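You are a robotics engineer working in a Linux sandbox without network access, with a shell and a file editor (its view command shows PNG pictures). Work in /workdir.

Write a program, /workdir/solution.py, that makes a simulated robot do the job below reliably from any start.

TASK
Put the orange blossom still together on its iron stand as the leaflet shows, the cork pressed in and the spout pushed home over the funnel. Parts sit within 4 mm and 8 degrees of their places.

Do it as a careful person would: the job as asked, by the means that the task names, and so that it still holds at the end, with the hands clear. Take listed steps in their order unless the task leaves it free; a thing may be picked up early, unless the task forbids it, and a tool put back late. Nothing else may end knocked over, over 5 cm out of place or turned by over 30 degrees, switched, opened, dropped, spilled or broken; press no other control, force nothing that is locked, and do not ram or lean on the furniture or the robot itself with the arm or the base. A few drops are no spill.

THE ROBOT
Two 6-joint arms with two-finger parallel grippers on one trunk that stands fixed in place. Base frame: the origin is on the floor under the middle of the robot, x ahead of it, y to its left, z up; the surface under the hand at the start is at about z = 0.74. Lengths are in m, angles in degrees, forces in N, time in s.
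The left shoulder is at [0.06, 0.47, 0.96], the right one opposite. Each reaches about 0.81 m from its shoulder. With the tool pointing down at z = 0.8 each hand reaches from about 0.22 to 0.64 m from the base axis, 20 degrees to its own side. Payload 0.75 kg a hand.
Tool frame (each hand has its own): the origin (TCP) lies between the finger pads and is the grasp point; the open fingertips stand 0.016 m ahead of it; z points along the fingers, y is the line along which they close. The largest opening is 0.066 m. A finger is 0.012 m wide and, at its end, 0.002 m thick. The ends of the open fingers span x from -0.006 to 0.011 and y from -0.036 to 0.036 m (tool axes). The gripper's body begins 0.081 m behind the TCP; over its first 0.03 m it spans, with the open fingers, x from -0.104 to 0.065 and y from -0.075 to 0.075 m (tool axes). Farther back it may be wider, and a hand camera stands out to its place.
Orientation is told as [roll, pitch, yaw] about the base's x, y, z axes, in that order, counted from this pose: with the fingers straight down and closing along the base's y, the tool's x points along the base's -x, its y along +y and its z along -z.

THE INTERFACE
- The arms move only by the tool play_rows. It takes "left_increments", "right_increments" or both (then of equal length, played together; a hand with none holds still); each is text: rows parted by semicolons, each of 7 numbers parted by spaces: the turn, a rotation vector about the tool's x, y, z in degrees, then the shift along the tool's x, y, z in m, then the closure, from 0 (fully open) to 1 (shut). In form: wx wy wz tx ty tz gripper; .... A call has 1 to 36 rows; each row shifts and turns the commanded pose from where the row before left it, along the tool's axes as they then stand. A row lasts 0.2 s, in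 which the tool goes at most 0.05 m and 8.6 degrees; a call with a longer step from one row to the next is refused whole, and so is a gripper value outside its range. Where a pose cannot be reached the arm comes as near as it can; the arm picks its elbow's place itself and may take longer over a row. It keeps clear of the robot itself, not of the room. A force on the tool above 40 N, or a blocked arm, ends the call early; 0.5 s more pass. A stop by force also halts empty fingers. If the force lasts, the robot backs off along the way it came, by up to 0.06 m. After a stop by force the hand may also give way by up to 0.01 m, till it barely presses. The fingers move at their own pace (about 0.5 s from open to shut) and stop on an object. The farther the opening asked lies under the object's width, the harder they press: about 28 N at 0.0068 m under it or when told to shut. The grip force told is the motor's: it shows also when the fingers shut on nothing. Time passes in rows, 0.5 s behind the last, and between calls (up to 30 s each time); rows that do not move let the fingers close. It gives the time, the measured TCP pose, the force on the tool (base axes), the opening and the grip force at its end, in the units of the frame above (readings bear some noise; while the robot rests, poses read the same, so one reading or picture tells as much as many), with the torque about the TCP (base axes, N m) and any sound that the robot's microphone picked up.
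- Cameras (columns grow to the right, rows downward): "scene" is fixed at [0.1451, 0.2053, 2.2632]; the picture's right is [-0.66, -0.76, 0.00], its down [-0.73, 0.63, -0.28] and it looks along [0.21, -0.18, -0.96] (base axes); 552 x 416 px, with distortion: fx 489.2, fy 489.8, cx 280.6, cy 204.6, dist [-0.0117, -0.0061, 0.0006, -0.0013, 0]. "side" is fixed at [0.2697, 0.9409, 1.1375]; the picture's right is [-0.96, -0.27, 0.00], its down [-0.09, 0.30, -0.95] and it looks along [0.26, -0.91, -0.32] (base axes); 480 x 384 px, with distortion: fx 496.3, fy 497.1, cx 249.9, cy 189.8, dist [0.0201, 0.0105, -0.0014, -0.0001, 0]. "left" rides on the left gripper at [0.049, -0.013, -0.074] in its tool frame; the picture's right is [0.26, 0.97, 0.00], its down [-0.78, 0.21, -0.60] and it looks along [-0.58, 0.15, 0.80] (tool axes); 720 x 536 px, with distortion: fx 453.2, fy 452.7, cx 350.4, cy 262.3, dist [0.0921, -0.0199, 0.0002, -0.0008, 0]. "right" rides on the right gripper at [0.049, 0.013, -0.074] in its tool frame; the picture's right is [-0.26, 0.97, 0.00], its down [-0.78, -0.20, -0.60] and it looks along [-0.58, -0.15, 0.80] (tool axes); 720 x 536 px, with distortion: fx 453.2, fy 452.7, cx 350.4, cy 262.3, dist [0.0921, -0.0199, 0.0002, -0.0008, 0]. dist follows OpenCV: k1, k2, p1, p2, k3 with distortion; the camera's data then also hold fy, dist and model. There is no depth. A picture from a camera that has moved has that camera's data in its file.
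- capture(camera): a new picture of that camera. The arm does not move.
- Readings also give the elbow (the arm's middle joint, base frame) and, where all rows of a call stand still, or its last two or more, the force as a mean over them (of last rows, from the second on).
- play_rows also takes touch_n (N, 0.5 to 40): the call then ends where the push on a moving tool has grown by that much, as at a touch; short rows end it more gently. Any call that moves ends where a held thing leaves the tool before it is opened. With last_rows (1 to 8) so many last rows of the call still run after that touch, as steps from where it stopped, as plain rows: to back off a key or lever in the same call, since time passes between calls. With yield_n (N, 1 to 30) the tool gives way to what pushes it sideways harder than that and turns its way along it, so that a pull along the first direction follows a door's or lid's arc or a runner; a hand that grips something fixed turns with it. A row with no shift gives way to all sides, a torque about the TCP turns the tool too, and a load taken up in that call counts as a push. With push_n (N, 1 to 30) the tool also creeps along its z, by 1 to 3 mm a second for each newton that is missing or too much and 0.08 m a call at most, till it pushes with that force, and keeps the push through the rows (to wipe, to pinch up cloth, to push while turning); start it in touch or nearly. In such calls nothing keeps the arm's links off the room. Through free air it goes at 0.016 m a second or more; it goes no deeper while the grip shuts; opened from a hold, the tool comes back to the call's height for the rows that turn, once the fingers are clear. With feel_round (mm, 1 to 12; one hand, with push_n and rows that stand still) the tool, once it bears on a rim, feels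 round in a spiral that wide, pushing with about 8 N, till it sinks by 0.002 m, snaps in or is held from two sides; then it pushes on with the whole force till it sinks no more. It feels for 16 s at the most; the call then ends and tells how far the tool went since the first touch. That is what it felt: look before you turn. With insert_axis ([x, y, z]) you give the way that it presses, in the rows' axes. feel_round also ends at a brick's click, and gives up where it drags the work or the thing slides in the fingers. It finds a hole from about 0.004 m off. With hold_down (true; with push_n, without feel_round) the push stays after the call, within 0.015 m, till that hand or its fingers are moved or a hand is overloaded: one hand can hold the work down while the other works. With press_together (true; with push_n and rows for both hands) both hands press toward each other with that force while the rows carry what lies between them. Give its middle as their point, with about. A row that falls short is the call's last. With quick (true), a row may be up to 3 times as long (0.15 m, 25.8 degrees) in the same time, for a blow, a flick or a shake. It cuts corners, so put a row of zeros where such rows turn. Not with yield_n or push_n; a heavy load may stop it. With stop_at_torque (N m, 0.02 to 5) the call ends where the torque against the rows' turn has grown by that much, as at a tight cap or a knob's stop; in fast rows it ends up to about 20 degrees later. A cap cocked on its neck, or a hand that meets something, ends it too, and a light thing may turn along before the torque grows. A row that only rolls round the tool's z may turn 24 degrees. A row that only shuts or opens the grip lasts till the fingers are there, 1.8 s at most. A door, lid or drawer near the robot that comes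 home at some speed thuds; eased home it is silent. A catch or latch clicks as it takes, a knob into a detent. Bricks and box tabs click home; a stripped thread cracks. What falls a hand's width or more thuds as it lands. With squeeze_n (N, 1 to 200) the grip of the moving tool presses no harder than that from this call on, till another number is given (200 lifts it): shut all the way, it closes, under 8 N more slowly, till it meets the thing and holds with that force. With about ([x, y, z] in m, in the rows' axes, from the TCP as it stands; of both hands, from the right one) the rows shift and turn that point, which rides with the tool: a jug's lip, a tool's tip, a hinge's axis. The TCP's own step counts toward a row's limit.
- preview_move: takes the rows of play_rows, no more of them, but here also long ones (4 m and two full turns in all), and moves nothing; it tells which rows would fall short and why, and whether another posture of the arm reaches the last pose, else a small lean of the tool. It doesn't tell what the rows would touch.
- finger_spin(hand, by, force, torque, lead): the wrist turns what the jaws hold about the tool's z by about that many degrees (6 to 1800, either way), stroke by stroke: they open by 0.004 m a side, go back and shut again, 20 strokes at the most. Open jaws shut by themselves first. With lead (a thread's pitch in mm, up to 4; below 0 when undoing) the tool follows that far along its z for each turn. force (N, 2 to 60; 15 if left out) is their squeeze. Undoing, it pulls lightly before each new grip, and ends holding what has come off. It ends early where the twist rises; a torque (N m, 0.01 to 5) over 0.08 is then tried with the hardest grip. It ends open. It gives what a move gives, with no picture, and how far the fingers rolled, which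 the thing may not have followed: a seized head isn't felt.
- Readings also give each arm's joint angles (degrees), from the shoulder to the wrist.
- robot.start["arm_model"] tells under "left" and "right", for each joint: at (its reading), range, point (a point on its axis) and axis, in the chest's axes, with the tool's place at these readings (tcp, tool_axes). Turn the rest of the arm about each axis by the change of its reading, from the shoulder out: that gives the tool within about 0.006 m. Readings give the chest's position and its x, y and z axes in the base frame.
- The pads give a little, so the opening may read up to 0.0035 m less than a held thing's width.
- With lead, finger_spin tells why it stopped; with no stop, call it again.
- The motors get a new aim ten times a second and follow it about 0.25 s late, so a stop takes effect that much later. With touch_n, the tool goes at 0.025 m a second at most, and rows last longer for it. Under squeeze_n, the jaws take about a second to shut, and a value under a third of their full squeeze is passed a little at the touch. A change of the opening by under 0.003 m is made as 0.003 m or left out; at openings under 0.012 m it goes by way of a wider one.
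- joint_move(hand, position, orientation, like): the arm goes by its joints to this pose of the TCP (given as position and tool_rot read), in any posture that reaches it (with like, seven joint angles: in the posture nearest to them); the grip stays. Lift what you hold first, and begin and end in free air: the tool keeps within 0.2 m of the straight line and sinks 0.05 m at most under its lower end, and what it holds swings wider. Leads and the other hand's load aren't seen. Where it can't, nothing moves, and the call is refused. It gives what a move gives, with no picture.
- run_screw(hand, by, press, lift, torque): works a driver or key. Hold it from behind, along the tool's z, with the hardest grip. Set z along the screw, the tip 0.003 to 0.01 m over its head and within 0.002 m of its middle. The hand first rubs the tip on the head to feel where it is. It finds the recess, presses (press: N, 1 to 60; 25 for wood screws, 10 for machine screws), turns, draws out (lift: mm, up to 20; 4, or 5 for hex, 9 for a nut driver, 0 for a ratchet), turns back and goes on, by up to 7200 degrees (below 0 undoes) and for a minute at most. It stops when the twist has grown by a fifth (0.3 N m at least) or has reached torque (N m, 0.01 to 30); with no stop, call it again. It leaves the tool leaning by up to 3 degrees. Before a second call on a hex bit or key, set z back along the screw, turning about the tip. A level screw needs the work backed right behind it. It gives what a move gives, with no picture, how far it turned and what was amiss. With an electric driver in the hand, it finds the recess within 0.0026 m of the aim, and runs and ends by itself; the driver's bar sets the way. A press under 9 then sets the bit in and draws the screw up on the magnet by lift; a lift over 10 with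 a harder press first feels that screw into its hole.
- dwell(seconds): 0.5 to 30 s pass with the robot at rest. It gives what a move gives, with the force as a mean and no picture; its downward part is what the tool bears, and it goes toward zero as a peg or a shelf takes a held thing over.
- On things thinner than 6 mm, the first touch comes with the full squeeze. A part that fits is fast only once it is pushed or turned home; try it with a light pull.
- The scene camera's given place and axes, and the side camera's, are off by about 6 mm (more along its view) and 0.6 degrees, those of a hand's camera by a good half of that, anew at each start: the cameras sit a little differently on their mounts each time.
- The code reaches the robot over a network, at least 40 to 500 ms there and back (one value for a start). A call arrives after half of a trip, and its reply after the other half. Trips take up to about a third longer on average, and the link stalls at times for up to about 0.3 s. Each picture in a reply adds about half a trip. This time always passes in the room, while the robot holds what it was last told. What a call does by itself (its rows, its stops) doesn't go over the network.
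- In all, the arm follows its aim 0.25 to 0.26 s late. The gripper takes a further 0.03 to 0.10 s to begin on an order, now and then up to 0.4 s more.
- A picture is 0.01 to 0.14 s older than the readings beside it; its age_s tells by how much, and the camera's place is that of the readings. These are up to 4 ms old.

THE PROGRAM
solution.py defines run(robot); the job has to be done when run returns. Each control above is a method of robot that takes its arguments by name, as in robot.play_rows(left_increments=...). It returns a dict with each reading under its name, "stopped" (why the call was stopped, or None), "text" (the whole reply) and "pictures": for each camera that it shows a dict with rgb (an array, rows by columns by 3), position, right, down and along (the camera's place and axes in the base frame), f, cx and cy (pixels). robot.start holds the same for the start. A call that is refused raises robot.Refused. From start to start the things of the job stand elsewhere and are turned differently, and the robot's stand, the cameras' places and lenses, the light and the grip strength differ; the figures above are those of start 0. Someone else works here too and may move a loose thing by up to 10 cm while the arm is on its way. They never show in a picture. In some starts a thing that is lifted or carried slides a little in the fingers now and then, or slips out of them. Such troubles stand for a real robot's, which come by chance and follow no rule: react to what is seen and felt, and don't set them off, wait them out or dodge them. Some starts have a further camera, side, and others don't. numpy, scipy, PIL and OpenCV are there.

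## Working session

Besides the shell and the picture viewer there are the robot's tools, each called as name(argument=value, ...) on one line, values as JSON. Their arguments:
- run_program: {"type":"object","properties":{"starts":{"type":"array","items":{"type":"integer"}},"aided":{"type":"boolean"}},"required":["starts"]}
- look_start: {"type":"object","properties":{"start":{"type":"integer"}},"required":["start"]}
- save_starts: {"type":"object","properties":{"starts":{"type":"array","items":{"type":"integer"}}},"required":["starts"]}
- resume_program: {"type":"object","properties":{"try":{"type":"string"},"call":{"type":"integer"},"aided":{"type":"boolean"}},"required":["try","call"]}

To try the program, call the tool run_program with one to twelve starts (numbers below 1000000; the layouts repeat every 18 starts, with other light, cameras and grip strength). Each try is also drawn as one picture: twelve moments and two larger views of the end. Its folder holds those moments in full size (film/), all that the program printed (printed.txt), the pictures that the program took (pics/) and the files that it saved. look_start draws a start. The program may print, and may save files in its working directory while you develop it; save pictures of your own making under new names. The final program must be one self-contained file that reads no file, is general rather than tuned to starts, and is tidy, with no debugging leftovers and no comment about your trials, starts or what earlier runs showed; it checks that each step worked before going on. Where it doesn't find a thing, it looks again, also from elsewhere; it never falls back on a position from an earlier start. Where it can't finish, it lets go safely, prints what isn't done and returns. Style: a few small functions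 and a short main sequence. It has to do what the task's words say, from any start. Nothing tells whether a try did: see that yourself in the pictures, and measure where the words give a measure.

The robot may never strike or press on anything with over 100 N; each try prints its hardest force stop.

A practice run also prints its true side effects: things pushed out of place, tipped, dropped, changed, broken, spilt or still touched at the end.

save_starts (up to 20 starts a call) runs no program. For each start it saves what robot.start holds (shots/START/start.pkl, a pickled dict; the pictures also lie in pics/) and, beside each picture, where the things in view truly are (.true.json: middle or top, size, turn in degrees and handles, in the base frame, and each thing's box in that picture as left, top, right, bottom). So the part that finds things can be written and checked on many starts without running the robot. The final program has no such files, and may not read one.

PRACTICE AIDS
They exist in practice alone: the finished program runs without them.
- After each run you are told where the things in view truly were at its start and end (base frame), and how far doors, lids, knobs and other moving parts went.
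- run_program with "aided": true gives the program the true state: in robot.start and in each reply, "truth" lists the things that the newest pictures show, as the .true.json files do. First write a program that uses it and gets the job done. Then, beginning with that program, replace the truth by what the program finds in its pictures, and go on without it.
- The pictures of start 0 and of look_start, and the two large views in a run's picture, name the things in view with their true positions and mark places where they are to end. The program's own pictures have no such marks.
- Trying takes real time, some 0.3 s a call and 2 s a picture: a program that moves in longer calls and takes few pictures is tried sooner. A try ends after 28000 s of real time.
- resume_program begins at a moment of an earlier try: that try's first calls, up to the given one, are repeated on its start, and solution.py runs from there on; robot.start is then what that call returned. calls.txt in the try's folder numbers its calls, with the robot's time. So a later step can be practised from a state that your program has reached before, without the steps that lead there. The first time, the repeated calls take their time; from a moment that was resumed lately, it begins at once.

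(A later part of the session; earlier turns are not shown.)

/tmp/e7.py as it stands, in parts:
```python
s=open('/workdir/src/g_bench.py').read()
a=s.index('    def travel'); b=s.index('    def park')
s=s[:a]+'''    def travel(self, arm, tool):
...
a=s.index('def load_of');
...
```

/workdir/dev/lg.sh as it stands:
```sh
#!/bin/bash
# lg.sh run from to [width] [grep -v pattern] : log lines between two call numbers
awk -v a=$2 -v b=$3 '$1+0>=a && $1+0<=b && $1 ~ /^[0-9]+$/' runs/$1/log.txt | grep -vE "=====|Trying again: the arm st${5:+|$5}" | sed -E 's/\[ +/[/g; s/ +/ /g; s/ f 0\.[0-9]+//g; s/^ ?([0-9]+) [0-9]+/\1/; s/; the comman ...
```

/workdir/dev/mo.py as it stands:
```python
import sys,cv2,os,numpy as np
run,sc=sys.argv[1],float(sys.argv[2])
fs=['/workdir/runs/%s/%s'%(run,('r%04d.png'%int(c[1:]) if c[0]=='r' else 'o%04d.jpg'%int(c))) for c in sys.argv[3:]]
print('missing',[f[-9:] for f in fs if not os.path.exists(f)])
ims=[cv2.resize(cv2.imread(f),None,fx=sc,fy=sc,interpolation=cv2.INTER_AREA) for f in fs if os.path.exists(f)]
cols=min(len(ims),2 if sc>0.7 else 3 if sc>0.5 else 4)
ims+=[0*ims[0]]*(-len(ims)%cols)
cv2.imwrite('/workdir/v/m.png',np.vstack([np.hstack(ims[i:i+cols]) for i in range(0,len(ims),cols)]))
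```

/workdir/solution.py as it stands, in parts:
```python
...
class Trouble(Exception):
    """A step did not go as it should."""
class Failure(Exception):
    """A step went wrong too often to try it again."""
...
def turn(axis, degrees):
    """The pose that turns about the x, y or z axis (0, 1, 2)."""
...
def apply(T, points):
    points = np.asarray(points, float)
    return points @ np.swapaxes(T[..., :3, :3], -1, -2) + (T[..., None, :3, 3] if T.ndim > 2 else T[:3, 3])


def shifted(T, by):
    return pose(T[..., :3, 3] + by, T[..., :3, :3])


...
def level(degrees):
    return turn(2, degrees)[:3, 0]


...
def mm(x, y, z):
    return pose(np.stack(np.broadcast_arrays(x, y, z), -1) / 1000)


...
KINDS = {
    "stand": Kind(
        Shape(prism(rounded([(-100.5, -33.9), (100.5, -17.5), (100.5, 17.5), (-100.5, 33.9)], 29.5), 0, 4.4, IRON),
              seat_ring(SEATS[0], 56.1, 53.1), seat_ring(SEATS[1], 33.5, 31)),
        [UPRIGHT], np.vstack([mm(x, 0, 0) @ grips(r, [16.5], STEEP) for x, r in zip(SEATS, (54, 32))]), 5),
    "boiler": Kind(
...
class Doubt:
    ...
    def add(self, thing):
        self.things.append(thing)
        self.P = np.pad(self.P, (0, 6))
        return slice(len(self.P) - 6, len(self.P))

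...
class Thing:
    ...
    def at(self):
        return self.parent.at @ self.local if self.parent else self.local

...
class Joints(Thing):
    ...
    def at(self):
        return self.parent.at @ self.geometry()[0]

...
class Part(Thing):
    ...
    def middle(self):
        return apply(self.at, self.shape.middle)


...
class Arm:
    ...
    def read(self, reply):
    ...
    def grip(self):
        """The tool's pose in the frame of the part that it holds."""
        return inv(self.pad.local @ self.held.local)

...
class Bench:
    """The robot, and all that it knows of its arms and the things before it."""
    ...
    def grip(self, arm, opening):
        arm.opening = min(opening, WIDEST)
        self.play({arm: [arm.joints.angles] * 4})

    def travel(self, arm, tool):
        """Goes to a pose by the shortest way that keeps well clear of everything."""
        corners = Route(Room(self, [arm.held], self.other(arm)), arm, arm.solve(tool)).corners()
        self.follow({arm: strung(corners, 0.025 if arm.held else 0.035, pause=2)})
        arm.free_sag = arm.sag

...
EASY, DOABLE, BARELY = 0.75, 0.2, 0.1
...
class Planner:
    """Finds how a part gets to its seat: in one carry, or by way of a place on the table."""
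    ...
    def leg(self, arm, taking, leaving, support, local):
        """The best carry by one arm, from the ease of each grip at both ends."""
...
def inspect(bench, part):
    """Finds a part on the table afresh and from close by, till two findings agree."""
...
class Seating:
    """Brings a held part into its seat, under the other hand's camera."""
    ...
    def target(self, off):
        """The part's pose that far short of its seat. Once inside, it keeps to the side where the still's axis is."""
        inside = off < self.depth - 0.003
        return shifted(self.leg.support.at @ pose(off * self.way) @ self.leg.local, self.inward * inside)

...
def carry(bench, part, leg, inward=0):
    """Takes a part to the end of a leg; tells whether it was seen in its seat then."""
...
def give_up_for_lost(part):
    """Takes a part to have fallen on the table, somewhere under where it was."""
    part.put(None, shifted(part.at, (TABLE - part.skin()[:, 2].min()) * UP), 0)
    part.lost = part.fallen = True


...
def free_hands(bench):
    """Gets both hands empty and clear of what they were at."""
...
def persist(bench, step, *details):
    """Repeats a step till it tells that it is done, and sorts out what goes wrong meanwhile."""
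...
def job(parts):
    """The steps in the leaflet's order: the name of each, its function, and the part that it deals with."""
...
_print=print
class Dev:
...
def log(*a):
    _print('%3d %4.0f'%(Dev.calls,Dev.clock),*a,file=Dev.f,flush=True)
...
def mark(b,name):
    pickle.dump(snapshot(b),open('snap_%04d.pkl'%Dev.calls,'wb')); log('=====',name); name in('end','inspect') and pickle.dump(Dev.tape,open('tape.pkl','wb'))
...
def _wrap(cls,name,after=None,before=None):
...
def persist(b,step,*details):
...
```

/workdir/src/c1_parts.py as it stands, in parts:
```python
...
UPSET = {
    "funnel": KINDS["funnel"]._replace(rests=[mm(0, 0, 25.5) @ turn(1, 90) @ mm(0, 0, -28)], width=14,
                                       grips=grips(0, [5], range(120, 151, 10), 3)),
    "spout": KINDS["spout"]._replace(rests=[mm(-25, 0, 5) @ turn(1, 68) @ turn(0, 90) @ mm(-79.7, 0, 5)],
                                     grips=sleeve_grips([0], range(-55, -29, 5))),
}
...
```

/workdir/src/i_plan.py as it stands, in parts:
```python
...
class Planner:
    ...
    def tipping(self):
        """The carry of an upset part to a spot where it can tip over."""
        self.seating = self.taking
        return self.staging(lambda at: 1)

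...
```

```bash
cd /workdir; sed -n 1,14p dev/hook.py; sed -n 45,140p dev/hook.py; cat build.py
```

```text
import pickle,time,base64,zlib,traceback
np.set_printoptions(precision=1,suppress=True,linewidth=200,sign=' ')
_print=print
class Dev:
    limit=1200; step=0; skip=0; depth=0; troubles=[]; calls=0; pics=0; t0=time.time(); truth={}; clock=0; f=open('log.txt','w'); tape=[]; force={}; errs={}
def log(*a):
    _print('%3d %4.0f'%(Dev.calls,Dev.clock),*a,file=Dev.f,flush=True)
class Rec:
    def __init__(s,r): s.r=r; s.start=r.start; s.Refused=r.Refused
    def __getattr__(s,n):
        def f(**k):
            d=getattr(s.r,n)(**k); Dev.calls+=1; Dev.clock=d.get('clock',Dev.clock)
            if 'truth' in d and n=='capture': Dev.truth={TRUE_NAMES[t['name']]:t for t in (d['truth']['things'] if isinstance(d['truth'],dict) else d['truth']) if t['name'] in TRUE_NAMES}
            for h in('left','right'):
    if any(p.lost for p in lost): extra+=' LOST '+','.join(p.name for p in lost if p.lost)
    Dev.errs.update({k:1000*(b.parts[k].middle()-apply(b.parts[k].at,b.parts[k].shape.middle)+apply(b.parts[k].at,np.array(CENTRES[k])/1000)-t['centre']) for k,t in Dev.truth.items() if not b.parts[k].lost})
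    p=getattr(Dev,'part',None)
    if p is not None and p.name in Dev.truth and not p.lost:
        t=Dev.truth[p.name]; extra+=' | err %s tilt %.1f/%.1f'%(Dev.errs[p.name],angle(p.at[:3,2],UP),t['tilt'])
        if p.name in('cooler','spout','stand'): extra+=' yaw %.1f/%.1f'%(heading(p.at[:3,0]),t['yaw'])
        s=p.kind.support
        if s in Dev.errs and norm((p.middle()-b.parts[s].middle())[:2])<0.16:
            extra+=' rel %s'%(Dev.errs[p.name]-Dev.errs[s])
    if p is not None and p.kind.support and not p.lost:
        o=p.middle()-apply(b.parts[p.kind.support].at@p.kind.seat,p.shape.middle)
        if norm(o)<0.1: extra+=' off %s'%(1000*o)
    for a in b.arms:
        if a.held is not None: c=change(PAD,a.pad.local); extra+=' pad %s'%np.r_[c[:3]*1000,np.degrees(c[3:])]
    log('look',arm.name[0],txt+extra)
    pic=Dev.last['pictures'][arm.name]; cam=pose(pic['position'],np.c_[pic['right'],pic['down'],pic['along']])
    Dev.tape.append(('look',Dev.calls,arm.name,view.lens.at,{k:p.at for k,p in b.parts.items() if not p.lost},[f.at for a in b.arms for f in a.fingers],sc[-1].balls,
        {k:v for k,v in pic.items() if k!='rgb'},cam,links(arm.side,arm.joints.read)[6],{nm(t):s for t,s in scores.items()},Dev.truth,[a.held and a.held.name for a in b.arms]))
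    cv2.imwrite('r%04d.png'%Dev.calls,pic['rgb'][:,:,::-1])
Bench.hook=_hook
def _wrap(cls,name,after=None,before=None):
    f=getattr(cls,name) if cls else globals()[name]
    def g(*a,**k):
        if before: before(*a,**k)
        r=f(*a,**k)
        if after: after(r,*a,**k)
        return r
    if cls: setattr(cls,name,g)
    else: globals()[name]=g
def _followed(r,b,paths,**k):
  for arm,path in paths.items():
    want=b.arms and arm.joints.parent.at@links(arm.side,path[-1])[6]@arm.tool.local; c=change(want,arm.tool.at)
    log('  go',arm.name[0],len(path),'at',np.round(arm.tool.at[:3,3]*1000).astype(int),'miss',c[:3]*1000,'%.1fd'%np.degrees(norm(c[3:])),'sag',arm.sag,'F',arm.force,'gap %.1f'%(arm.gap*1000))
_wrap(Bench,'follow',_followed)
def _played(r,b,paths,**k):
    for a,p in paths.items(): Dev.tape.append(('play',Dev.calls,a.name,joints_for(a.side,a.aim),a.joints.read.copy(),np.array(p)-a.joints.local,a.held and a.held.name,Dev.force[a.name],Dev.clock))
_wrap(Bench,'play',_played)
_wrap(Bench,'grip',lambda r,b,arm,*a,**k:log('grip',arm.name[0],'gap %.1f'%(arm.gap*1000),'force',Dev.last[arm.name+'_gripper_force']))
def _carry(b,part,leg,*a):
    Dev.part=part
    if leg.arm is None: return log('LEG none')
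    T=part.at@leg.grip; E=(leg.support.at if leg.support else UPRIGHT)@leg.local@leg.grip
    log('LEG',part.name,leg.arm.name,'ease %.2f'%leg.ease,'to',leg.support.name if leg.support else leg.local[:2,3]*1000,'tilt %.0f az %.0f -> tilt %.0f az %.0f'%(angle(T[:3,2],-UP),heading(T[:3,2]),angle(E[:3,2],-UP),heading(E[:3,2])))
_wrap(None,'carry',None,_carry)
for _n in('take','set_down','let_go','inspect','free_hands','review'): _wrap(None,_n,None,lambda b,*a,_n=_n,**k:mark(b,_n))
for _n in('press_down','press_cork','look_over'): _wrap(None,_n,None,lambda b,*a,_n=_n,**k:mark(b,_n))
for _n in('run','lower','rise'): _wrap(Seating,_n,None,lambda s,*a,_n=_n,**k:mark(s.bench,'seat.'+_n))
_wrap(Seating,'look',lambda r,s,*a:log('offset %.1f %.1f turned %.1f'%tuple(np.array(s.offset())*(1000,1000,1))))
def _gauged(r,b,p):
    if p.name in STACKED:
        s=b.parts[p.kind.support]; txt=''
        if s.name in Dev.truth and 'stand' in Dev.truth:
            t=Dev.truth['stand']; txt=' true %s'%(1000*(np.array(Dev.truth[s.name]['centre'])-t['centre']-level(t['yaw'])*(-0.06-CENTRES['stand'][0]/1000))[:2])
        log('GAUGE',p.name,'off',1000*(s.at-ideal(s))[:2,3],txt)
_wrap(None,'gauge',_gauged)
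def _part(b,p,*a): Dev.part=p
_wrap(None,'inspect',None,_part)
def _sat(r,b,p,*a):
    if p.parent: log('SITS',p.name,r,'%.1f %.1f %.1f'%tuple(np.array(misfit(p,b.parts[p.kind.support].at@p.kind.seat))*(1000,1000,1)))
_wrap(None,'sits',_sat)
def _pull(b,arm,part,grip,track):
    Dev.part=part; log('LEG pull',part.name,arm.name,*['%s %.0f'%(1000*t[:2,3],heading(t[:3,0])) for t in track[[0,-1]]])
_wrap(None,'pull',None,_pull)
def print(*a):
    log(*a); Dev.troubles.append(str(a[0]))
_persist=persist
def persist(b,step,*details):
    if Dev.depth==0:
        Dev.step+=1
        if Dev.step<Dev.skip: return
        if Dev.step==Dev.skip and any(a.held for a in b.arms): free_hands(b)
    def guarded(b,*d):
        if d: Dev.part=d[0]
        try: return step(b,*d)
        except (Trouble,Failure,SystemError): raise
        except Exception as e: log('BUG',traceback.format_exc()); raise Trouble('BUG %r'%e)
    log('STEP',step.__name__,*[d.name for d in details[:1]]); Dev.depth+=1
    try: _persist(b,guarded,*details)
    finally: Dev.depth-=1
_init=Bench.__init__
def _begin(b,robot):
    if 'SNAP' in globals(): robot.start=dict(robot.start,pictures={'scene':None}); globals()['free_top']=lambda p:None
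    _init(b,robot); Dev.bench=b
    if 'SNAP' in globals(): revive(b,pickle.loads(zlib.decompress(base64.b64decode(SNAP[min(SNAP,key=lambda t:abs(t-robot.start['clock']))]))))
Bench.__init__=_begin
_run=run
def run(robot):
    try: _run(Rec(robot))
    except Exception: log(traceback.format_exc()); _print(traceback.format_exc()[-200:])
    mark(Dev.bench,'end'); _print(Dev.calls,'calls',len(Dev.troubles),'troubles',*[t[:120] for t in Dev.troubles if t.startswith('Giv')])
import sys,glob,base64,zlib,os
src=''.join(open(f).read() for f in sorted(glob.glob('/workdir/src/*.py'))); snaps={}
if not sys.argv[1:]:
    src=src.replace('        self.hook(arm, view, scores, shown, lost)\n','').replace('    def hook(self, *a): pass\n\n','')
    assert 'hook' not in src
for extra in sys.argv[1:]:
    if extra.endswith('.pkl'):
        call=int(extra[-8:-4]); t=[float(l.split()[1]) for l in open(os.path.dirname(extra)+'/calls.txt') if l.split()[0]==str(call)][0]
        snaps[t]=base64.b64encode(zlib.compress(open(extra,'rb').read())).decode()
    else: src+='\n\n'+open('/workdir/dev/'+extra+'.py').read()
if snaps: src+='\nSNAP=%r\n'%snaps
open('/workdir/solution.py','w').write(src)
```

```bash
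cd /workdir; for d in runs/029_*; do s=${d##*start}; echo -n "L$((s%18)):$(tail -1 $d/calls.txt | awk '{print $1}') "; done; echo; for d in runs/028_*; do s=${d##*start}; echo -n "L$((s%18)):$(grep 'STEP fit boiler' $d/log.txt | head -1 | awk '{print $1}') "; done; echo
cat > dev/tips.py <<'EOF'
# practice only: upsets the funnel and the spout, and lets parts go beside their seats, to exercise the recovery
WRONG={'funnel':KINDS['funnel']._replace(rests=[mm(0,0,30.8)@turn(1,135)@mm(0,0,-28)]),
       'spout':UPSET['spout']._replace(rests=[mm(-25,0,5)@turn(1,68)@turn(0,-90)@mm(-79.7,0,5)])}
Dev.dropped=set(); Dev.limit=620
_srun=Seating.run
def _run2(s):
    if s.part.name in('pan','ring') and s.part.name not in Dev.dropped:
        Dev.dropped.add(s.part.name); b,arm=s.bench,s.arm
        b.travel(arm,shifted(s.target(s.depth+0.03),0.024*level(Dev.rng.uniform(0,360)))@arm.grip)
        log('DROP',s.part.name,'at',1000*s.part.middle(),'from seat',1000*(s.part.at-s.target(0))[:3,3])
        b.grip(arm,arm.gap+0.025); b.grip(arm,0); raise Trouble('dropped on purpose')
    return _srun(s)
Seating.run=_run2
_print2=print
def truth(): log('TRUTH',Dev.part.name,{k:v for k,v in Dev.truth.get(Dev.part.name,{}).items() if k in('centre','tilt','yaw')},'mine',Dev.part.at[2,:3].round(2).tolist())
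def print(*a):
    _print2(*a); hasattr(Dev,'part') and truth()
    if "can't be found" in a[0] or Dev.bench.troubles>3: raise Failure(a[0])
_wrap(None,'inspect',lambda *a:truth())
def upset(b,p):
    inspect(b,p); p.kind=WRONG[p.name]; leg=Planner(b,p).tipping()
    if leg.ease>BARELY: carry(b,p,leg); log('UPSET',p.name)
    give_up_for_lost(p); return True
def _job(robot):
    b=Bench(robot); Dev.rng=np.random.default_rng(int(abs(robot.start['right_position'][0])*1e4+abs(robot.start['left_position'][1])*1e7))
    steps=job(b.parts); P=b.parts
    steps=steps[:2]+[(n,f,P[n]) for n in('funnel','spout') for f in(upset,put_aside)]+[s for s in steps if s[0] in('seating the boiler','seating the pan','seating the sieve','seating the ring')]
    for name,step,*part in steps:
        try: persist(b,step,*part)
        except Failure as why:
            log('UNRECOVERED',name,why); _print('unrecovered',name,why); mark(b,'inspect'); b.troubles=0
            if not part or part[0].name not in('funnel','spout'): return
            free_hands(b); part[0].lost=False
_run=_job
EOF
python3 build.py draw hook tips; python3 -c "import os; os.chdir('/tmp'); exec(open('/workdir/solution.py').read()); _print(apply(WRONG['funnel'].rests[0],WRONG['funnel'].shape.skin).min(0)*1000)"
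```

```text
L10:634 L11:632 L12:759 L13:697 L14:1067 L15:670 L16:615 L17:683 L0:742 L1:822 L2:766 L3:716 
L2:200 L7:131 L8:135 L9:219 L10:137 L11:134 L12:259 L13:129 L14:349 L17:257 L5:194 L6:147 
[-23.8 -25.5   0. ]
```

run_program(starts=[133,134,136,137], aided=true)

```text
start 133: the program ran to its end; ended at 907 s after 371 calls; force stops 0; side effects: none; picture: runs/033_start133/film.png
truly, at the start (base frame, m): iron stand middle [0.536, 0.021, 0.748], turned 53.0 degrees; copper boiler middle [0.464, 0.525, 0.79], turned -90.0 degrees; blossom pan middle [0.705, 0.501, 0.776], turned 172.0 degrees; sieve disc middle [0.394, 0.369, 0.755], turned 84.0 degrees; cork ring middle [0.619, 0.297, 0.745], turned -88.0 degrees; copper cooler middle [0.715, -0.26, 0.792], turned 173.0 degrees; copper lid middle [0.43, -0.452, 0.765], turned 147.0 degrees; blossom water bottle middle [0.471, -0.274, 0.792], turned 11.0 degrees; tin funnel middle [0.512, -0.19, 0.763], turned 161.0 degrees; spout pipe middle [0.327, 0.124, 0.748], turned -71.0 degrees; cork stopper middle [0.42, -0.168, 0.753], turned 37.0 degrees; stopper block middle [0.335, -0.1, 0.749], turned -90.0 degrees; funnel block middle [0.345, -0.015, 0.751], turned -90.0 degrees
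truly, at the end (base frame, m): 
unrecovered seating the ring Trying again: the arm stopped (stopped in row 17 (left hand): the arm was blocked; the commanded pose is now the measured one).
371 calls 5 troubles

start 134: the program ran to its end; ended at 975 s after 427 calls; force stops 0; side effects: none; picture: runs/033_start134/film.png
truly, at the start (base frame, m): iron stand middle [0.62, -0.06, 0.748], turned 101.0 degrees; copper boiler middle [0.44, 0.44, 0.79], turned 10.0 degrees; blossom pan middle [0.638, 0.425, 0.776], turned -91.0 degrees; sieve disc middle [0.399, 0.219, 0.755], turned -169.0 degrees; cork ring middle [0.604, 0.239, 0.745], turned 162.0 degrees; copper cooler middle [0.66, -0.339, 0.792], turned 170.0 degrees; copper lid middle [0.406, -0.491, 0.765], turned 173.0 degrees; blossom water bottle middle [0.492, -0.261, 0.792], turned -117.0 degrees; tin funnel middle [0.472, -0.019, 0.763], turned 32.0 degrees; spout pipe middle [0.408, 0.084, 0.748], turned -76.0 degrees; cork stopper middle [0.362, -0.262, 0.753], turned -86.0 degrees; stopper block middle [0.385, -0.15, 0.749], turned -90.0 degrees; funnel block middle [0.395, -0.065, 0.751], turned -90.0 degrees
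truly, at the end (base frame, m): iron stand middle [0.499, 0.041, 0.748], turned 86.0 degrees; copper boiler middle [0.495, -0.018, 0.795], turned -158.0 degrees; blossom pan middle [0.496, -0.017, 0.869], turned -102.0 degrees; sieve disc middle [0.495, -0.018, 0.864], turned 47.0 degrees; cork ring middle [0.495, -0.019, 0.907], turned 98.0 degrees; copper cooler middle [0.66, -0.339, 0.792], turned 170.0 degrees; copper lid middle [0.406, -0.491, 0.765], turned 173.0 degrees; blossom water bottle middle [0.492, -0.261, 0.792], turned -117.0 degrees; tin funnel middle [0.481, 0.302, 0.763], turned 165.0 degrees; spout pipe middle [0.343, 0.063, 0.748], turned 90.0 degrees; cork stopper middle [0.362, -0.262, 0.753], turned -86.0 degrees; funnel block middle [0.395, -0.065, 0.751], turned -90.0 degrees; stopper block middle [0.385, -0.15, 0.749], turned -90.0 degrees; leaflet middle [0.873, 0.006, 0.873], turned -88.0 degrees
427 calls 3 troubles

start 136: the program ran to its end; ended at 1296 s after 621 calls; force stops 0; side effects: still seal is still touched; picture: runs/033_start136/film.png
truly, at the start (base frame, m): iron stand middle [0.517, -0.001, 0.748], turned -1.0 degrees; copper boiler middle [0.435, 0.592, 0.79], turned 164.0 degrees; blossom pan middle [0.648, 0.495, 0.776], turned -106.0 degrees; sieve disc middle [0.37, 0.271, 0.755], turned 35.0 degrees; cork ring middle [0.567, 0.3, 0.745], turned -87.0 degrees; copper cooler middle [0.637, -0.326, 0.792], turned 85.0 degrees; copper lid middle [0.467, -0.401, 0.765], turned 177.0 degrees; blossom water bottle middle [0.339, -0.291, 0.792], turned -106.0 degrees; tin funnel middle [0.414, -0.147, 0.763], turned -4.0 degrees; spout pipe middle [0.335, 0.085, 0.748], turned -79.0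 degrees; cork stopper middle [0.318, -0.184, 0.753], turned 5.0 degrees; stopper block middle [0.335, -0.1, 0.749], turned -90.0 degrees; funnel block middle [0.345, -0.015, 0.751], turned -90.0 degrees
truly, at the end (base frame, m): iron stand middle [0.483, 0.028, 0.748], turned 68.0 degrees; copper boiler middle [0.461, -0.027, 0.795], turned -132.0 degrees; blossom pan middle [0.46, -0.028, 0.869], turned -75.0 degrees; sieve disc middle [0.461, -0.028, 0.864], turned -125.0 degrees; cork ring middle [0.461, -0.028, 0.932], turned 138.0 degrees; copper cooler middle [0.637, -0.326, 0.792], turned 85.0 degrees; copper lid middle [0.467, -0.401, 0.765], turned 177.0 degrees; blossom water bottle middle [0.339, -0.291, 0.792], turned -106.0 degrees; tin funnel middle [0.396, 0.133, 0.763], turned 0.0 degrees; spout pipe middle [0.363, 0.077, 0.748], turned -73.0 degrees; cork stopper middle [0.318, -0.184, 0.753], turned 5.0 degrees; funnel block middle [0.345, -0.015, 0.751], turned -90.0 degrees; stopper block middle [0.335, -0.1, 0.749], turned -90.0 degrees; leaflet middle [0.824, 0.018, 0.873], turned -81.0 degrees
unrecovered spout Trying again: the fingers missed the spout.
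^^^^^^^^^^^^^^^^^
  File "solution.py", line 2461, in f
    if Dev.calls>Dev.limit: raise SystemError('call limit')
                            ^^^^^^^^^^^^^^^^^^^^^^^^^^^^^^^
SystemError: call limit

621 calls 12 troubles

start 137: the program ran to its end; ended at 1252 s after 486 calls; force stops 0; side effects: none; picture: runs/033_start137/film.png
truly, at the start (base frame, m): iron stand middle [0.584, 0.021, 0.748], turned 123.0 degrees; copper boiler middle [0.466, 0.479, 0.79], turned 11.0 degrees; blossom pan middle [0.697, 0.446, 0.776], turned 71.0 degrees; sieve disc middle [0.419, 0.297, 0.755], turned -104.0 degrees; cork ring middle [0.598, 0.263, 0.745], turned -85.0 degrees; copper cooler middle [0.669, -0.342, 0.792], turned 71.0 degrees; copper lid middle [0.466, -0.424, 0.765], turned 108.0 degrees; blossom water bottle middle [0.486, -0.239, 0.792], turned -137.0 degrees; tin funnel middle [0.388, 0.15, 0.763], turned -103.0 degrees; spout pipe middle [0.395, 0.027, 0.748], turned -91.0 degrees; cork stopper middle [0.321, -0.056, 0.753], turned 155.0 degrees; funnel block middle [0.395, -0.065, 0.751], turned -90.0 degrees; stopper block middle [0.385, -0.15, 0.749], turned -90.0 degrees
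truly, at the end (base frame, m): iron stand middle [0.502, 0.055, 0.748], turned 88.0 degrees; copper boiler middle [0.5, -0.006, 0.795], turned -153.0 degrees; blossom pan middle [0.501, -0.005, 0.869], turned -14.0 degrees; sieve disc middle [0.501, -0.006, 0.864], turned 110.0 degrees; cork ring middle [0.503, -0.006, 0.907], turned -97.0 degrees; copper cooler middle [0.669, -0.342, 0.792], turned 71.0 degrees; copper lid middle [0.466, -0.424, 0.765], turned 108.0 degrees; blossom water bottle middle [0.486, -0.239, 0.792], turned -137.0 degrees; tin funnel middle [0.383, 0.157, 0.763], turned -128.0 degrees; spout pipe middle [0.506, 0.273, 0.748], turned -121.0 degrees; cork stopper middle [0.321, -0.056, 0.753], turned 155.0 degrees; funnel block middle [0.395, -0.065, 0.751], turned -90.0 degrees; stopper block middle [0.385, -0.15, 0.749], turned -90.0 degrees
486 calls 2 troubles
```

```bash
cd /workdir; for r in 133 134 136 137; do echo == $r; grep "Trying\|DROP\|TRUTH\|UNREC\|UPSET\|STEP\|LEG\|STOP" runs/033_start$r/log.txt | cut -c1-190 | sed -n '/STEP upset/,$p'; done
```

```text
== 133
 63  191 STEP upset funnel
 65  198 TRUTH funnel {} mine [-0.0, 0.02, 1.0]
 65  198 STEP put_aside funnel
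 69  215 TRUTH funnel {} mine [-0.0, 0.03, 1.0]
 69  215 LEG funnel right ease 1.00 to [ 390.   53.] tilt 18 az -69 -> tilt 20 az 40
 88  260 STEP upset spout
 91  271 TRUTH spout {} mine [-0.05, 1.0, 0.01]
 91  271 LEG spout left ease 0.41 to [ 350.   181.1] tilt 37 az -70 -> tilt 72 az -150
111  316 UPSET spout
111  316 STEP put_aside spout
115  329 TRUTH spout {} mine [-0.06, -1.0, -0.0]
115  329 LEG spout left ease 0.92 to [ 428.1  238. ] tilt 36 az -172 -> tilt 72 az -120
139  382 TRUTH spout {} mine [-0.06, 1.0, 0.03]
139  382 LEG spout left ease 0.87 to [ 430.3  252.2] tilt 4 az 93 -> tilt 0 az -150
158  424 STEP fit boiler
160  431 TRUTH boiler {} mine [0.0, 0.0, 1.0]
160  431 LEG boiler left ease 1.00 to stand tilt 40 az -90 -> tilt 40 az -18
208  532 STEP fit pan
215  558 TRUTH pan {} mine [0.0, 0.0, 1.0]
215  558 LEG pan left ease 1.00 to boiler tilt 15 az -20 -> tilt 15 az -78
225  581 DROP pan at [446.9 -33.7 911. ] from seat [-25.1  -2.9  41.4]
227  584 Trying again: dropped on purpose.
227  584 TRUTH pan {} mine [0.0, 0.02, 1.0]
239  621 LEG pan left ease 1.00 to boiler tilt 18 az -53 -> tilt 18 az -53
286  689 STEP fit sieve
293  714 TRUTH sieve {} mine [-0.0, -0.0, 1.0]
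293  714 LEG sieve left ease 0.50 to pan tilt 30 az 90 -> tilt 30 az -69
330  779 STEP fit ring
337  805 TRUTH ring {} mine [-0.0, 0.0, 1.0]
337  805 LEG ring left ease 1.00 to pan tilt 20 az -30 -> tilt 20 az -18
350  844 DROP ring at [464.4 -50.8 946.1] from seat [ -8.6 -19.8  38.9]
352  847 Trying again: dropped on purpose.
352  847 TRUTH ring {} mine [0.01, 0.0, 1.0]
361  876 STOP stopped in row 23 (left hand): the arm was blocked; the commanded pose is now the measured one
362  878 Trying again: the arm stopped (stopped in row 23 (left hand): the arm was blocked; the commanded pose is now the measured one).
362  878 TRUTH ring {} mine [-0.13, 0.0, 0.99]
368  899 STOP stopped in row 26 (left hand): the arm was blocked; the commanded pose is now the measured one
369  901 Trying again: the arm stopped (stopped in row 26 (left hand): the arm was blocked; the commanded pose is now the measured one).
369  901 TRUTH ring {} mine [-0.12, 0.01, 0.99]
370  905 STOP stopped in row 17 (left hand): the arm was blocked; the commanded pose is now the measured one
371  907 Trying again: the arm stopped (stopped in row 17 (left hand): the arm was blocked; the commanded pose is now the measured one).
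371  907 TRUTH ring {} mine [-0.12, 0.01, 0.99]
371  907 UNRECOVERED seating the ring Trying again: the arm stopped (stopped in row 17 (left hand): the arm was blocked; the commanded pose is now the measured one).
== 134
111  237 STEP upset funnel
113  242 TRUTH funnel {'centre': [0.483, 0.301, 0.763], 'yaw': -166.0, 'tilt': 0} mine [-0.01, -0.02, 1.0]
113  242 STEP put_aside funnel
117  258 TRUTH funnel {'centre': [0.483, 0.301, 0.763], 'yaw': -166.0, 'tilt': 0} mine [-0.01, -0.03, 1.0]
117  258 LEG funnel left ease 1.00 to [ 486.  301.] tilt 8 az 94 -> tilt 10 az 90
135  297 STEP upset spout
138  303 TRUTH spout {'centre': [0.346, 0.093, 0.748], 'yaw': 58.0, 'tilt': 90} mine [-0.07, 1.0, 0.01]
138  303 LEG spout left ease 0.69 to [ 367.8   31. ] tilt 31 az 58 -> tilt 77 az -120
157  342 UPSET spout
157  342 STEP put_aside spout
161  357 TRUTH spout {'centre': [0.366, 0.05, 0.748], 'yaw': -129.0, 'tilt': 90} mine [-0.05, -1.0, -0.0]
161  357 LEG none
161  357 Trying again: no hand can carry the spout.
161  357 TRUTH spout {'centre': [0.366, 0.05, 0.748], 'yaw': -129.0, 'tilt': 90} mine [-0.05, -1.0, -0.0]
163  364 TRUTH spout {'centre': [0.366, 0.05, 0.748], 'yaw': -129.0, 'tilt': 90} mine [-0.07, -1.0, 0.0]
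163  364 LEG spout left ease 0.69 to [ 376.    10.9] tilt 31 az -131 -> tilt 77 az -90
189  438 TRUTH spout {'centre': [0.383, 0.032, 0.748], 'yaw': -61.0, 'tilt': 90} mine [-0.05, 1.0, 0.01]
189  438 LEG spout left ease 0.75 to [ 356.   18.] tilt 3 az 130 -> tilt 0 az -90
208  472 STEP fit boiler
210  479 TRUTH boiler {'centre': [0.44, 0.44, 0.79], 'yaw': 10.0, 'tilt': 0} mine [-0.0, -0.0, 1.0]
210  479 LEG boiler left ease 0.97 to stand tilt 40 az 90 -> tilt 40 az -75
259  576 STEP fit pan
266  602 TRUTH pan {'centre': [0.638, 0.425, 0.776], 'yaw': -91.0, 'tilt': 0} mine [0.0, 0.0, 1.0]
266  602 LEG pan left ease 1.00 to boiler tilt 15 az -50 -> tilt 15 az -64
276  625 DROP pan at [477.9 -12.6 921.1] from seat [-18.9   8.2  51.7]
278  629 Trying again: dropped on purpose.
278  629 TRUTH pan {'centre': [0.637, 0.424, 0.801], 'yaw': -91.0, 'tilt': 1} mine [0.02, 0.0, 1.0]
290  674 LEG pan right ease 1.00 to boiler tilt 7 az 102 -> tilt 18 az -10
322  740 STEP fit sieve
329  767 TRUTH sieve {'centre': [0.399, 0.219, 0.755], 'yaw': -169.0, 'tilt': 0} mine [0.0, 0.01, 1.0]
329  767 LEG sieve left ease 0.50 to pan tilt 30 az 90 -> tilt 30 az -55
365  836 STEP fit ring
372  862 TRUTH ring {'centre': [0.604, 0.239, 0.745], 'yaw': 162.0, 'tilt': 0} mine [-0.0, -0.0, 1.0]
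372  862 LEG ring left ease 1.00 to pan tilt 20 az 61 -> tilt 20 az -5
382  883 DROP ring at [475.6 -13.8 942.6] from seat [-22.1   7.6  34.9]
384  886 Trying again: dropped on purpose.
384  886 TRUTH ring {'centre': [0.605, 0.236, 0.777], 'yaw': 160.0, 'tilt': 0} mine [-0.0, 0.01, 1.0]
396  925 LEG ring left ease 1.00 to pan tilt 22 az -13 -> tilt 30 az -15
== 136
156  291 STEP upset funnel
158  298 TRUTH funnel {'centre': [0.38, 0.121, 0.763], 'yaw': -27.0, 'tilt': 0} mine [0.01, 0.01, 1.0]
158  298 STEP put_aside funnel
162  322 TRUTH funnel {'centre': [0.38, 0.121, 0.763], 'yaw': -27.0, 'tilt': 0} mine [0.01, 0.02, 1.0]
162  322 LEG funnel left ease 1.00 to [ 394.  133.] tilt 11 az 86 -> tilt 10 az 90
180  359 STEP upset spout
182  362 TRUTH spout {'centre': [0.335, 0.085, 0.748], 'yaw': -79.0, 'tilt': 90} mine [-0.05, 1.0, 0.02]
182  362 LEG spout left ease 0.60 to [ 339.   171.1] tilt 37 az -79 -> tilt 72 az -150
190  378 STOP stopped in row 3 (left hand): the held thing left the tool; the commanded pose is now the measured one
191  379 Trying again: the arm stopped (stopped in row 3 (left hand): the held thing left the tool; the commanded pose is now the measured one).
191  379 TRUTH spout {'centre': [0.335, 0.085, 0.748], 'yaw': -79.0, 'tilt': 90} mine [-0.05, 1.0, -0.01]
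203  408 TRUTH spout {'centre': [0.339, 0.083, 0.748], 'yaw': -79.0, 'tilt': 90} mine [-0.06, 1.0, 0.02]
203  408 LEG spout left ease 0.49 to [ 335.8   88. ] tilt 37 az -79 -> tilt 72 az -120
212  428 STOP stopped in row 3 (left hand): the held thing left the tool; the commanded pose is now the measured one
213  428 Trying again: the arm stopped (stopped in row 3 (left hand): the held thing left the tool; the commanded pose is now the measured one).
213  428 TRUTH spout {'centre': [0.339, 0.083, 0.748], 'yaw': -79.0, 'tilt': 90} mine [-0.06, 1.0, 0.01]
220  447 TRUTH spout {'centre': [0.344, 0.081, 0.748], 'yaw': -78.0, 'tilt': 90} mine [-0.06, 1.0, 0.01]
220  447 LEG spout left ease 0.35 to [ 440.8  208. ] tilt 31 az -77 -> tilt 77 az -120
230  471 STOP stopped in row 3 (left hand): the held thing left the tool; the commanded pose is now the measured one
231  472 Trying again: the arm stopped (stopped in row 3 (left hand): the held thing left the tool; the commanded pose is now the measured one).
231  472 TRUTH spout {'centre': [0.344, 0.081, 0.748], 'yaw': -78.0, 'tilt': 90} mine [-0.06, 1.0, 0.03]
238  489 TRUTH spout {'centre': [0.353, 0.081, 0.748], 'yaw': -78.0, 'tilt': 90} mine [-0.06, 1.0, 0.01]
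238  489 STEP put_aside spout
242  498 TRUTH spout {'centre': [0.353, 0.081, 0.748], 'yaw': -78.0, 'tilt': 90} mine [-0.05, 1.0, 0.03]
242  498 LEG spout left ease 0.52 to [ 314.  161.] tilt 23 az 108 -> tilt 20 az 90
251  511 Trying again: the fingers missed the spout.
251  511 TRUTH spout {'centre': [0.353, 0.081, 0.748], 'yaw': -78.0, 'tilt': 90} mine [-0.05, 1.0, -0.01]
258  526 TRUTH spout {'centre': [0.355, 0.078, 0.748], 'yaw': -78.0, 'tilt': 90} mine [-0.03, 1.0, -0.02]
258  526 LEG spout left ease 0.65 to [ 314.  161.] tilt 21 az 102 -> tilt 20 az 90
266  541 STOP stopped in row 4 (left hand): the held thing left the tool; the commanded pose is now the measured one
267  542 Trying again: the arm stopped (stopped in row 4 (left hand): the held thing left the tool; the commanded pose is now the measured one).
267  542 TRUTH spout {'centre': [0.355, 0.078, 0.748], 'yaw': -78.0, 'tilt': 90} mine [-0.07, 1.0, 0.0]
274  559 TRUTH spout {'centre': [0.354, 0.079, 0.748], 'yaw': -76.0, 'tilt': 90} mine [-0.05, 1.0, 0.01]
274  559 LEG spout left ease 0.70 to [ 314.  161.] tilt 23 az 107 -> tilt 20 az 90
281  572 Trying again: the fingers missed the spout.
281  572 TRUTH spout {'centre': [0.354, 0.079, 0.748], 'yaw': -76.0, 'tilt': 90} mine [-0.06, 1.0, -0.02]
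288  589 TRUTH spout {'centre': [0.356, 0.077, 0.748], 'yaw': -75.0, 'tilt': 90} mine [-0.05, 1.0, 0.01]
288  589 LEG spout left ease 0.74 to [ 314.  146.] tilt 23 az 108 -> tilt 20 az 90
296  603 Trying again: the fingers missed the spout.
296  603 TRUTH spout {'centre': [0.356, 0.077, 0.748], 'yaw': -75.0, 'tilt': 90} mine [-0.05, 1.0, -0.01]
296  603 UNRECOVERED spout Trying again: the fingers missed the spout.
299  609 STEP fit boiler
302  621 TRUTH boiler {'centre': [0.435, 0.592, 0.79], 'yaw': 164.0, 'tilt': 0} mine [-0.0, 0.0, 1.0]
302  621 LEG boiler left ease 1.00 to stand tilt 30 az -90 -> tilt 30 az -21
344  700 STEP fit pan
351  723 TRUTH pan {'centre': [0.648, 0.495, 0.776], 'yaw': -106.0, 'tilt': 0} mine [0.0, 0.0, 1.0]
351  723 LEG pan left ease 1.00 to boiler tilt 15 az -40 -> tilt 15 az -92
362  751 DROP pan at [461.6 -54.6 915.1] from seat [  5.  -25.8  44.8]
364  754 Trying again: dropped on purpose.
364  754 TRUTH pan {'centre': [0.647, 0.501, 0.795], 'yaw': -101.0, 'tilt': 4} mine [0.01, -0.01, 1.0]
399  870 TRUTH pan {'centre': [0.488, -0.121, 0.806], 'yaw': -161.0, 'tilt': 81} mine [-0.99, -0.05, 0.15]
399  870 LEG pan right ease 1.00 to boiler tilt 68 az 101 -> tilt 15 az 39
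431  934 STEP fit sieve
438  957 TRUTH sieve {'centre': [0.37, 0.271, 0.755], 'yaw': 35.0, 'tilt': 0} mine [-0.0, -0.0, 1.0]
438  957 LEG sieve left ease 0.82 to pan tilt 25 az 90 -> tilt 25 az -71
476 1021 STEP fit ring
483 1047 TRUTH ring {'centre': [0.567, 0.3, 0.745], 'yaw': -87.0, 'tilt': 0} mine [-0.0, 0.0, 1.0]
483 1047 LEG ring left ease 1.00 to pan tilt 20 az -70 -> tilt 20 az -21
491 1064 Trying again: the fingers missed the ring.
491 1064 TRUTH ring {'centre': [0.567, 0.3, 0.745], 'yaw': -87.0, 'tilt': 0} mine [0.0, -0.0, 1.0]
502 1094 TRUTH ring {'centre': [0.567, 0.3, 0.745], 'yaw': -87.0, 'tilt': 0} mine [-0.0, -0.0, 1.0]
502 1094 LEG ring left ease 1.00 to pan tilt 20 az 20 -> tilt 20 az -111
513 1119 DROP ring at [476.9 -41.3 943.3] from seat [ 19.5 -13.3  36.3]
515 1122 Trying again: dropped on purpose.
515 1122 TRUTH ring {'centre': [0.565, 0.295, 0.773], 'yaw': -83.0, 'tilt': 0} mine [-0.0, 0.02, 1.0]
527 1156 LEG ring right ease 1.00 to pan tilt 12 az 107 -> tilt 20 az 109
== 137
139  318 STEP upset funnel
141  324 TRUTH funnel {'centre': [0.388, 0.15, 0.763], 'yaw': -103.0, 'tilt': 0} mine [-0.0, -0.02, 1.0]
141  324 STEP put_aside funnel
145  346 TRUTH funnel {'centre': [0.388, 0.15, 0.763], 'yaw': -103.0, 'tilt': 0} mine [-0.0, -0.01, 1.0]
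145  346 LEG funnel left ease 1.00 to [ 390.  149.] tilt 9 az 91 -> tilt 10 az 90
164  393 STEP upset spout
167  397 TRUTH spout {'centre': [0.481, 0.349, 0.748], 'yaw': 120.0, 'tilt': 90} mine [-0.08, 1.0, -0.01]
167  397 LEG spout left ease 0.60 to [ 523.2  344. ] tilt 31 az 119 -> tilt 77 az 60
187  449 UPSET spout
187  449 STEP put_aside spout
191  464 TRUTH spout {'centre': [0.526, 0.325, 0.748], 'yaw': 51.0, 'tilt': 90} mine [-0.02, -1.0, -0.02]
191  464 LEG spout left ease 0.69 to [ 516.9  324. ] tilt 34 az 45 -> tilt 77 az 60
216  533 TRUTH spout {'centre': [0.487, 0.325, 0.748], 'yaw': 80.0, 'tilt': 90} mine [-0.05, 1.0, 0.03]
216  533 LEG spout left ease 0.88 to [ 527.2  308.7] tilt 4 az -73 -> tilt 0 az 60
236  586 STEP fit boiler
238  593 TRUTH boiler {'centre': [0.466, 0.479, 0.79], 'yaw': 11.0, 'tilt': 0} mine [-0.0, -0.0, 1.0]
238  593 LEG boiler left ease 0.98 to stand tilt 40 az 90 -> tilt 40 az -73
273  677 STEP fit pan
280  706 TRUTH pan {'centre': [0.697, 0.446, 0.776], 'yaw': 71.0, 'tilt': 0} mine [0.0, 0.0, 1.0]
280  706 LEG pan left ease 1.00 to boiler tilt 15 az -20 -> tilt 15 az -73
292  734 DROP pan at [487.5 -25.6 914.5] from seat [-16.  -12.1  45.3]
294  739 Trying again: dropped on purpose.
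294  739 TRUTH pan {'centre': [0.7, 0.446, 0.807], 'yaw': 71.0, 'tilt': 2} mine [0.01, 0.02, 1.0]
322  853 TRUTH pan {'centre': [0.496, -0.008, 0.877], 'yaw': 19.0, 'tilt': 19} mine [-0.34, 0.01, 0.94]
322  853 LEG pan left ease 1.00 to boiler tilt 33 az -78 -> tilt 33 az -78
364  943 STEP fit sieve
371  974 TRUTH sieve {'centre': [0.428, 0.299, 0.755], 'yaw': -108.0, 'tilt': 0} mine [0.0, 0.0, 1.0]
371  974 LEG sieve left ease 0.50 to pan tilt 30 az 90 -> tilt 30 az -53
412 1060 STEP fit ring
419 1090 TRUTH ring {'centre': [0.598, 0.263, 0.745], 'yaw': -85.0, 'tilt': 0} mine [-0.0, -0.0, 1.0]
419 1090 LEG ring left ease 1.00 to pan tilt 20 az 10 -> tilt 20 az -3
429 1118 DROP ring at [532.5  -7.8 941.7] from seat [ 27.3   5.   34.3]
431 1122 Trying again: dropped on purpose.
431 1122 TRUTH ring {'centre': [0.599, 0.263, 0.776], 'yaw': -86.0, 'tilt': 1} mine [0.01, 0.03, 1.0]
443 1166 LEG ring left ease 1.00 to pan tilt 30 az -83 -> tilt 30 az -83
```

```bash
cd /workdir; dev/lg.sh 033_start136 180 193 | cut -c1-230; dev/lg.sh 033_start136 242 252 | cut -c1-230;  dev/lg.sh 033_start136 483 492 | cut -c1-230
```

```text
180 look l sieve 0.79 funne 0.78 boile 0.79 spout 0.82 | err [-0.7 -1.1 2. ] tilt 0.2/0.0
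180 STEP upset spout
181 go l 7 at [311 11 898] miss [-0.5 1.2 -1.5] 0.5d sag [-0. -0.8 0.4 0.1 -0.5 -0. ] F [-3.7 8.1 -0.3] gap 65.5
182 look l ring 0.86 pan 0.73 sieve 0.83 funne 0.62 stand 0.74 boile 0.74 funne 0.90 +spout | err [0.3 -0.6 -1.4] tilt 88.8/90.0 yaw -77.8/-79.0
182 TRUTH spout {'centre': [0.335, 0.085, 0.748], 'yaw': -79.0, 'tilt': 90} mine [-0.05, 1.0, 0.02]
182 LEG spout left ease 0.60 to [339. 171.1] tilt 37 az -79 -> tilt 72 az -150
183 go l 27 at [316 141 799] miss [-0.5 2.4 2. ] 0.5d sag [-0. -0.1 -0.2 0.3 -0. -0.3] F [1. -1.1 1.3] gap 45.4
184 look l spout 0.77 funne 0.55 | err [0.1 -1.4 0.3] tilt 90.0/90.0 yaw -78.2/-79.0
185 go l 3 at [319 123 777] miss [2. -1.1 0.5] 0.3d sag [0.2 -0.3 0.3 1.6 -0.4 -1.6] F [-2.6 2.5 2.3] gap 45.4
186 look l spout 0.68 funne 0.46 | err [0.2 -1.4 0.1] tilt 90.2/90.0 yaw -78.1/-79.0
187 go l 3 at [319 114 763] miss [0.4 -0.3 -0.6] 0.3d sag [0.1 -0.4 0.4 1.1 0. -1.2] F [-2.2 3.9 1.9] gap 45.4
188 go l 2 at [319 109 757] miss [-1.1 -0.7 0.3] 0.4d sag [0. -0.3 0.4 1.4 -0. -1.3] F [-1.7 3.2 2.2] gap 45.4
189 grip l gap 11.5 force 30.1
190 STOP stopped in row 3 (left hand): the held thing left the tool
191 TRUTH spout {'centre': [0.335, 0.085, 0.748], 'yaw': -79.0, 'tilt': 90} mine [-0.05, 1.0, -0.01]
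193 grip l gap 11.9 force 0.0
242 look l stand 0.81 funne 0.87 cork 0.88 funne 0.68 lid 0.76 cork 0.87 bottl 0.81 +spout | err [1.3 -1.3 -2.4] tilt 88.3/90.0 yaw -76.6/-78.0
242 TRUTH spout {'centre': [0.353, 0.081, 0.748], 'yaw': -78.0, 'tilt': 90} mine [-0.05, 1.0, 0.03]
242 LEG spout left ease 0.52 to [314. 161.] tilt 23 az 108 -> tilt 20 az 90
243 go l 16 at [345 72 803] miss [-1.7 0.8 -0.7] 0.3d sag [-0.1 -1.2 -1. 0. 0.4 -0.2] F [1.4 -2.4 2.1] gap 45.0
244 look l spout 0.86 funne 0.88 stand 0.81 funne 0.64 | err [1. 0. -0.1] tilt 89.6/90.0 yaw -76.6/-78.0
245 go l 3 at [345 81 781] miss [0.7 0.5 -0.3] 0.3d sag [0.1 -1. -1.3 -0. 0.9 0. ] F [1.2 -2.8 2.1] gap 45.0
246 look l spout 0.84 funne 0.87 funne 0.62 | err [1. 0.1 -0.2] tilt 89.9/90.0 yaw -76.6/-78.0
247 go l 3 at [344 84 768] miss [1.2 -2.2 1.6] 0.1d sag [0.1 -1.1 -0.3 -0. 0.2 0. ] F [1.6 -3.3 1.7] gap 45.0
248 go l 3 at [340 90 757] miss [-1.4 0.6 -1.8] 0.4d sag [0.1 -1.3 -0.4 -0. 0.1 0. ] F [4.4 -7.8 -1.9] gap 45.0
249 go l 1 at [341 91 757] miss [-1.1 1. -1.7] 0.4d sag [-0. -1.4 -0.4 -0. 0.1 0. ] F [-1.8 1.5 -1.6] gap 45.0
250 go l 1 at [343 89 758] miss [0.9 -1.2 -0.9] 0.4d sag [-0. -1.5 -0.4 -0. 0.3 0. ] F [1.7 -4.2 -3.3] gap 45.0
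251 grip l gap 0.0 force 22.9
251 Trying again: the fingers missed the spout.
251 TRUTH spout {'centre': [0.353, 0.081, 0.748], 'yaw': -78.0, 'tilt': 90} mine [-0.05, 1.0, -0.01]
483 look l stand 0.74 pan 0.79 coole 0.79 boile 0.78 lid 0.86 cork 0.72 cork 0.83 funne 0.61 funne 0.65 +ring | err [-4. 0.7 0. ] tilt 0.0/0.0
483 TRUTH ring {'centre': [0.567, 0.3, 0.745], 'yaw': -87.0, 'tilt': 0} mine [-0.0, 0.0, 1.0]
483 LEG ring left ease 1.00 to pan tilt 20 az -70 -> tilt 20 az -21
485 go l 39 at [617 342 808] miss [0.5 0.4 -2.5] 0.2d sag [-0.3 -1.3 -0.4 0.3 0.2 -0.5] F [2.1 -0.5 1.4] gap 36.0
486 look l ring 0.79 | err [-3.2 0.6 0.1] tilt 0.1/0.0
487 go l 3 at [620 335 784] miss [0.1 -0.3 0.3] 0.4d sag [-0.3 -1.4 -0.1 0.3 -0.1 -0.2] F [-8.1 0.7 1.6] gap 36.0
488 look l ring 0.71 | err [-3.2 0.6 0.1] tilt 0.1/0.0
489 go l 3 at [622 330 769] miss [0.4 0.4 0.1] 0.3d sag [-0.1 -1.5 -0. 0.2 -0.2 -0.1] F [-8.5 1.6 1.6] gap 36.0
490 go l 3 at [623 327 763] miss [0.7 -0.3 1.6] 0.4d sag [-0.1 -1.3 -0.2 0.1 0. -0.1] F [-4.8 0.4 2.4] gap 36.0
491 grip l gap 0.0 force 23.3
491 Trying again: the fingers missed the ring.
491 TRUTH ring {'centre': [0.567, 0.3, 0.745], 'yaw': -87.0, 'tilt': 0} mine [0.0, -0.0, 1.0]
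```

```bash
cd /workdir; dev/lg.sh 033_start133 349 372 | cut -c1-230; python3 dev/mo.py 033_start136 0.6 $(grep " look " runs/033_start136/log.txt | awk '($1>182 && $1<190)||($1>242&&$1<251)||($1>483&&$1<491) {print $1}' | head -6); cp v/m.png v/m1.png
```

```text
350 go l 80 at [479 11 960] miss [0.2 2. 5.9] 0.9d sag [-0.1 0.6 -2.5 -0.2 1.2 -0.1] F [0.3 0.9 2.2] gap 5.3
350 DROP ring at [464.4 -50.8 946.1] from seat [-8.6 -19.8 38.9]
351 grip l gap 30.4 force 0.1
352 grip l gap 0.0 force 24.1
352 Trying again: dropped on purpose.
352 TRUTH ring {} mine [0.01, 0.0, 1.0]
354 grip l gap 11.9 force 0.1
355 go l 12 at [457 23 1035] miss [0.5 1.4 -1.9] 0.3d sag [0. -0.8 -0.1 -0.2 0.2 -0.1] F [2. -1.2 -2.8] gap 11.9
356 go l 18 at [470 80 1032] miss [30.6 -24.1 35.6] 18.0d sag [-0.9 -5.5 5.5 5.5 -5.5 -5.5] F [4.2 -2.2 3.3] gap 65.3
357 look l ring 0.79 pan 0.81 coole 0.80 sieve 0.62 lid 0.85 bottl 0.84 cork 0.81 off [-7.7 -17.2 4.8]
358 go r 14 at [436 -172 993] miss [-1.4 3.1 -10.5] 1.6d sag [-0.1 -0.4 -0.1 0.2 -0. -0.4] F [-5.2 -3.1 -1.2] gap 66.0
359 look r pan 0.72 ring 0.67 sieve 0.69 funne 0.67 off [-7.6 -18.2 3.7]
359 SITS ring False 19.7 3.7 7.2
360 go r 14 at [316 -471 1105] miss [-4.2 -0.9 4.7] 1.6d sag [1. 1.1 -0.5 -0.9 0.1 0.5] F [4.7 1.3 3.3] gap 66.0
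361 STOP stopped in row 23 (left hand): the arm was blocked
362 TRUTH ring {} mine [-0.13, 0.0, 0.99]
363 go l 18 at [330 -38 1051] miss [-1. -26.9 50.5] 17.7d sag [0.2 -5.5 5.5 -5.5 -5.5 5.5] F [-0.5 -0.7 -2.4] gap 65.3
364 look l pan 0.77 ring 0.78 coole 0.82 stand 0.80 sieve 0.58 bottl 0.75 off [-8.9 -18.6 4.7]
365 go r 14 at [435 -168 990] miss [-0.9 6.8 -13.4] 1.8d sag [-0. -0.9 0.2 -0.3 0.1 0.1] F [-5.5 -2.8 -0.6] gap 66.0
366 look r pan 0.73 ring 0.78 sieve 0.61 funne 0.68 off [-7.7 -18.7 3.4]
366 SITS ring False 20.2 3.4 6.5
367 go r 14 at [315 -472 1102] miss [-5.5 -1.5 2.2] 1.2d sag [1. 0.7 -0.7 -1.1 0.3 0.8] F [2.8 0.2 1.4] gap 66.0
368 STOP stopped in row 26 (left hand): the arm was blocked
369 TRUTH ring {} mine [-0.12, 0.01, 0.99]
370 STOP stopped in row 17 (left hand): the arm was blocked
371 TRUTH ring {} mine [-0.12, 0.01, 0.99]
missing []
```

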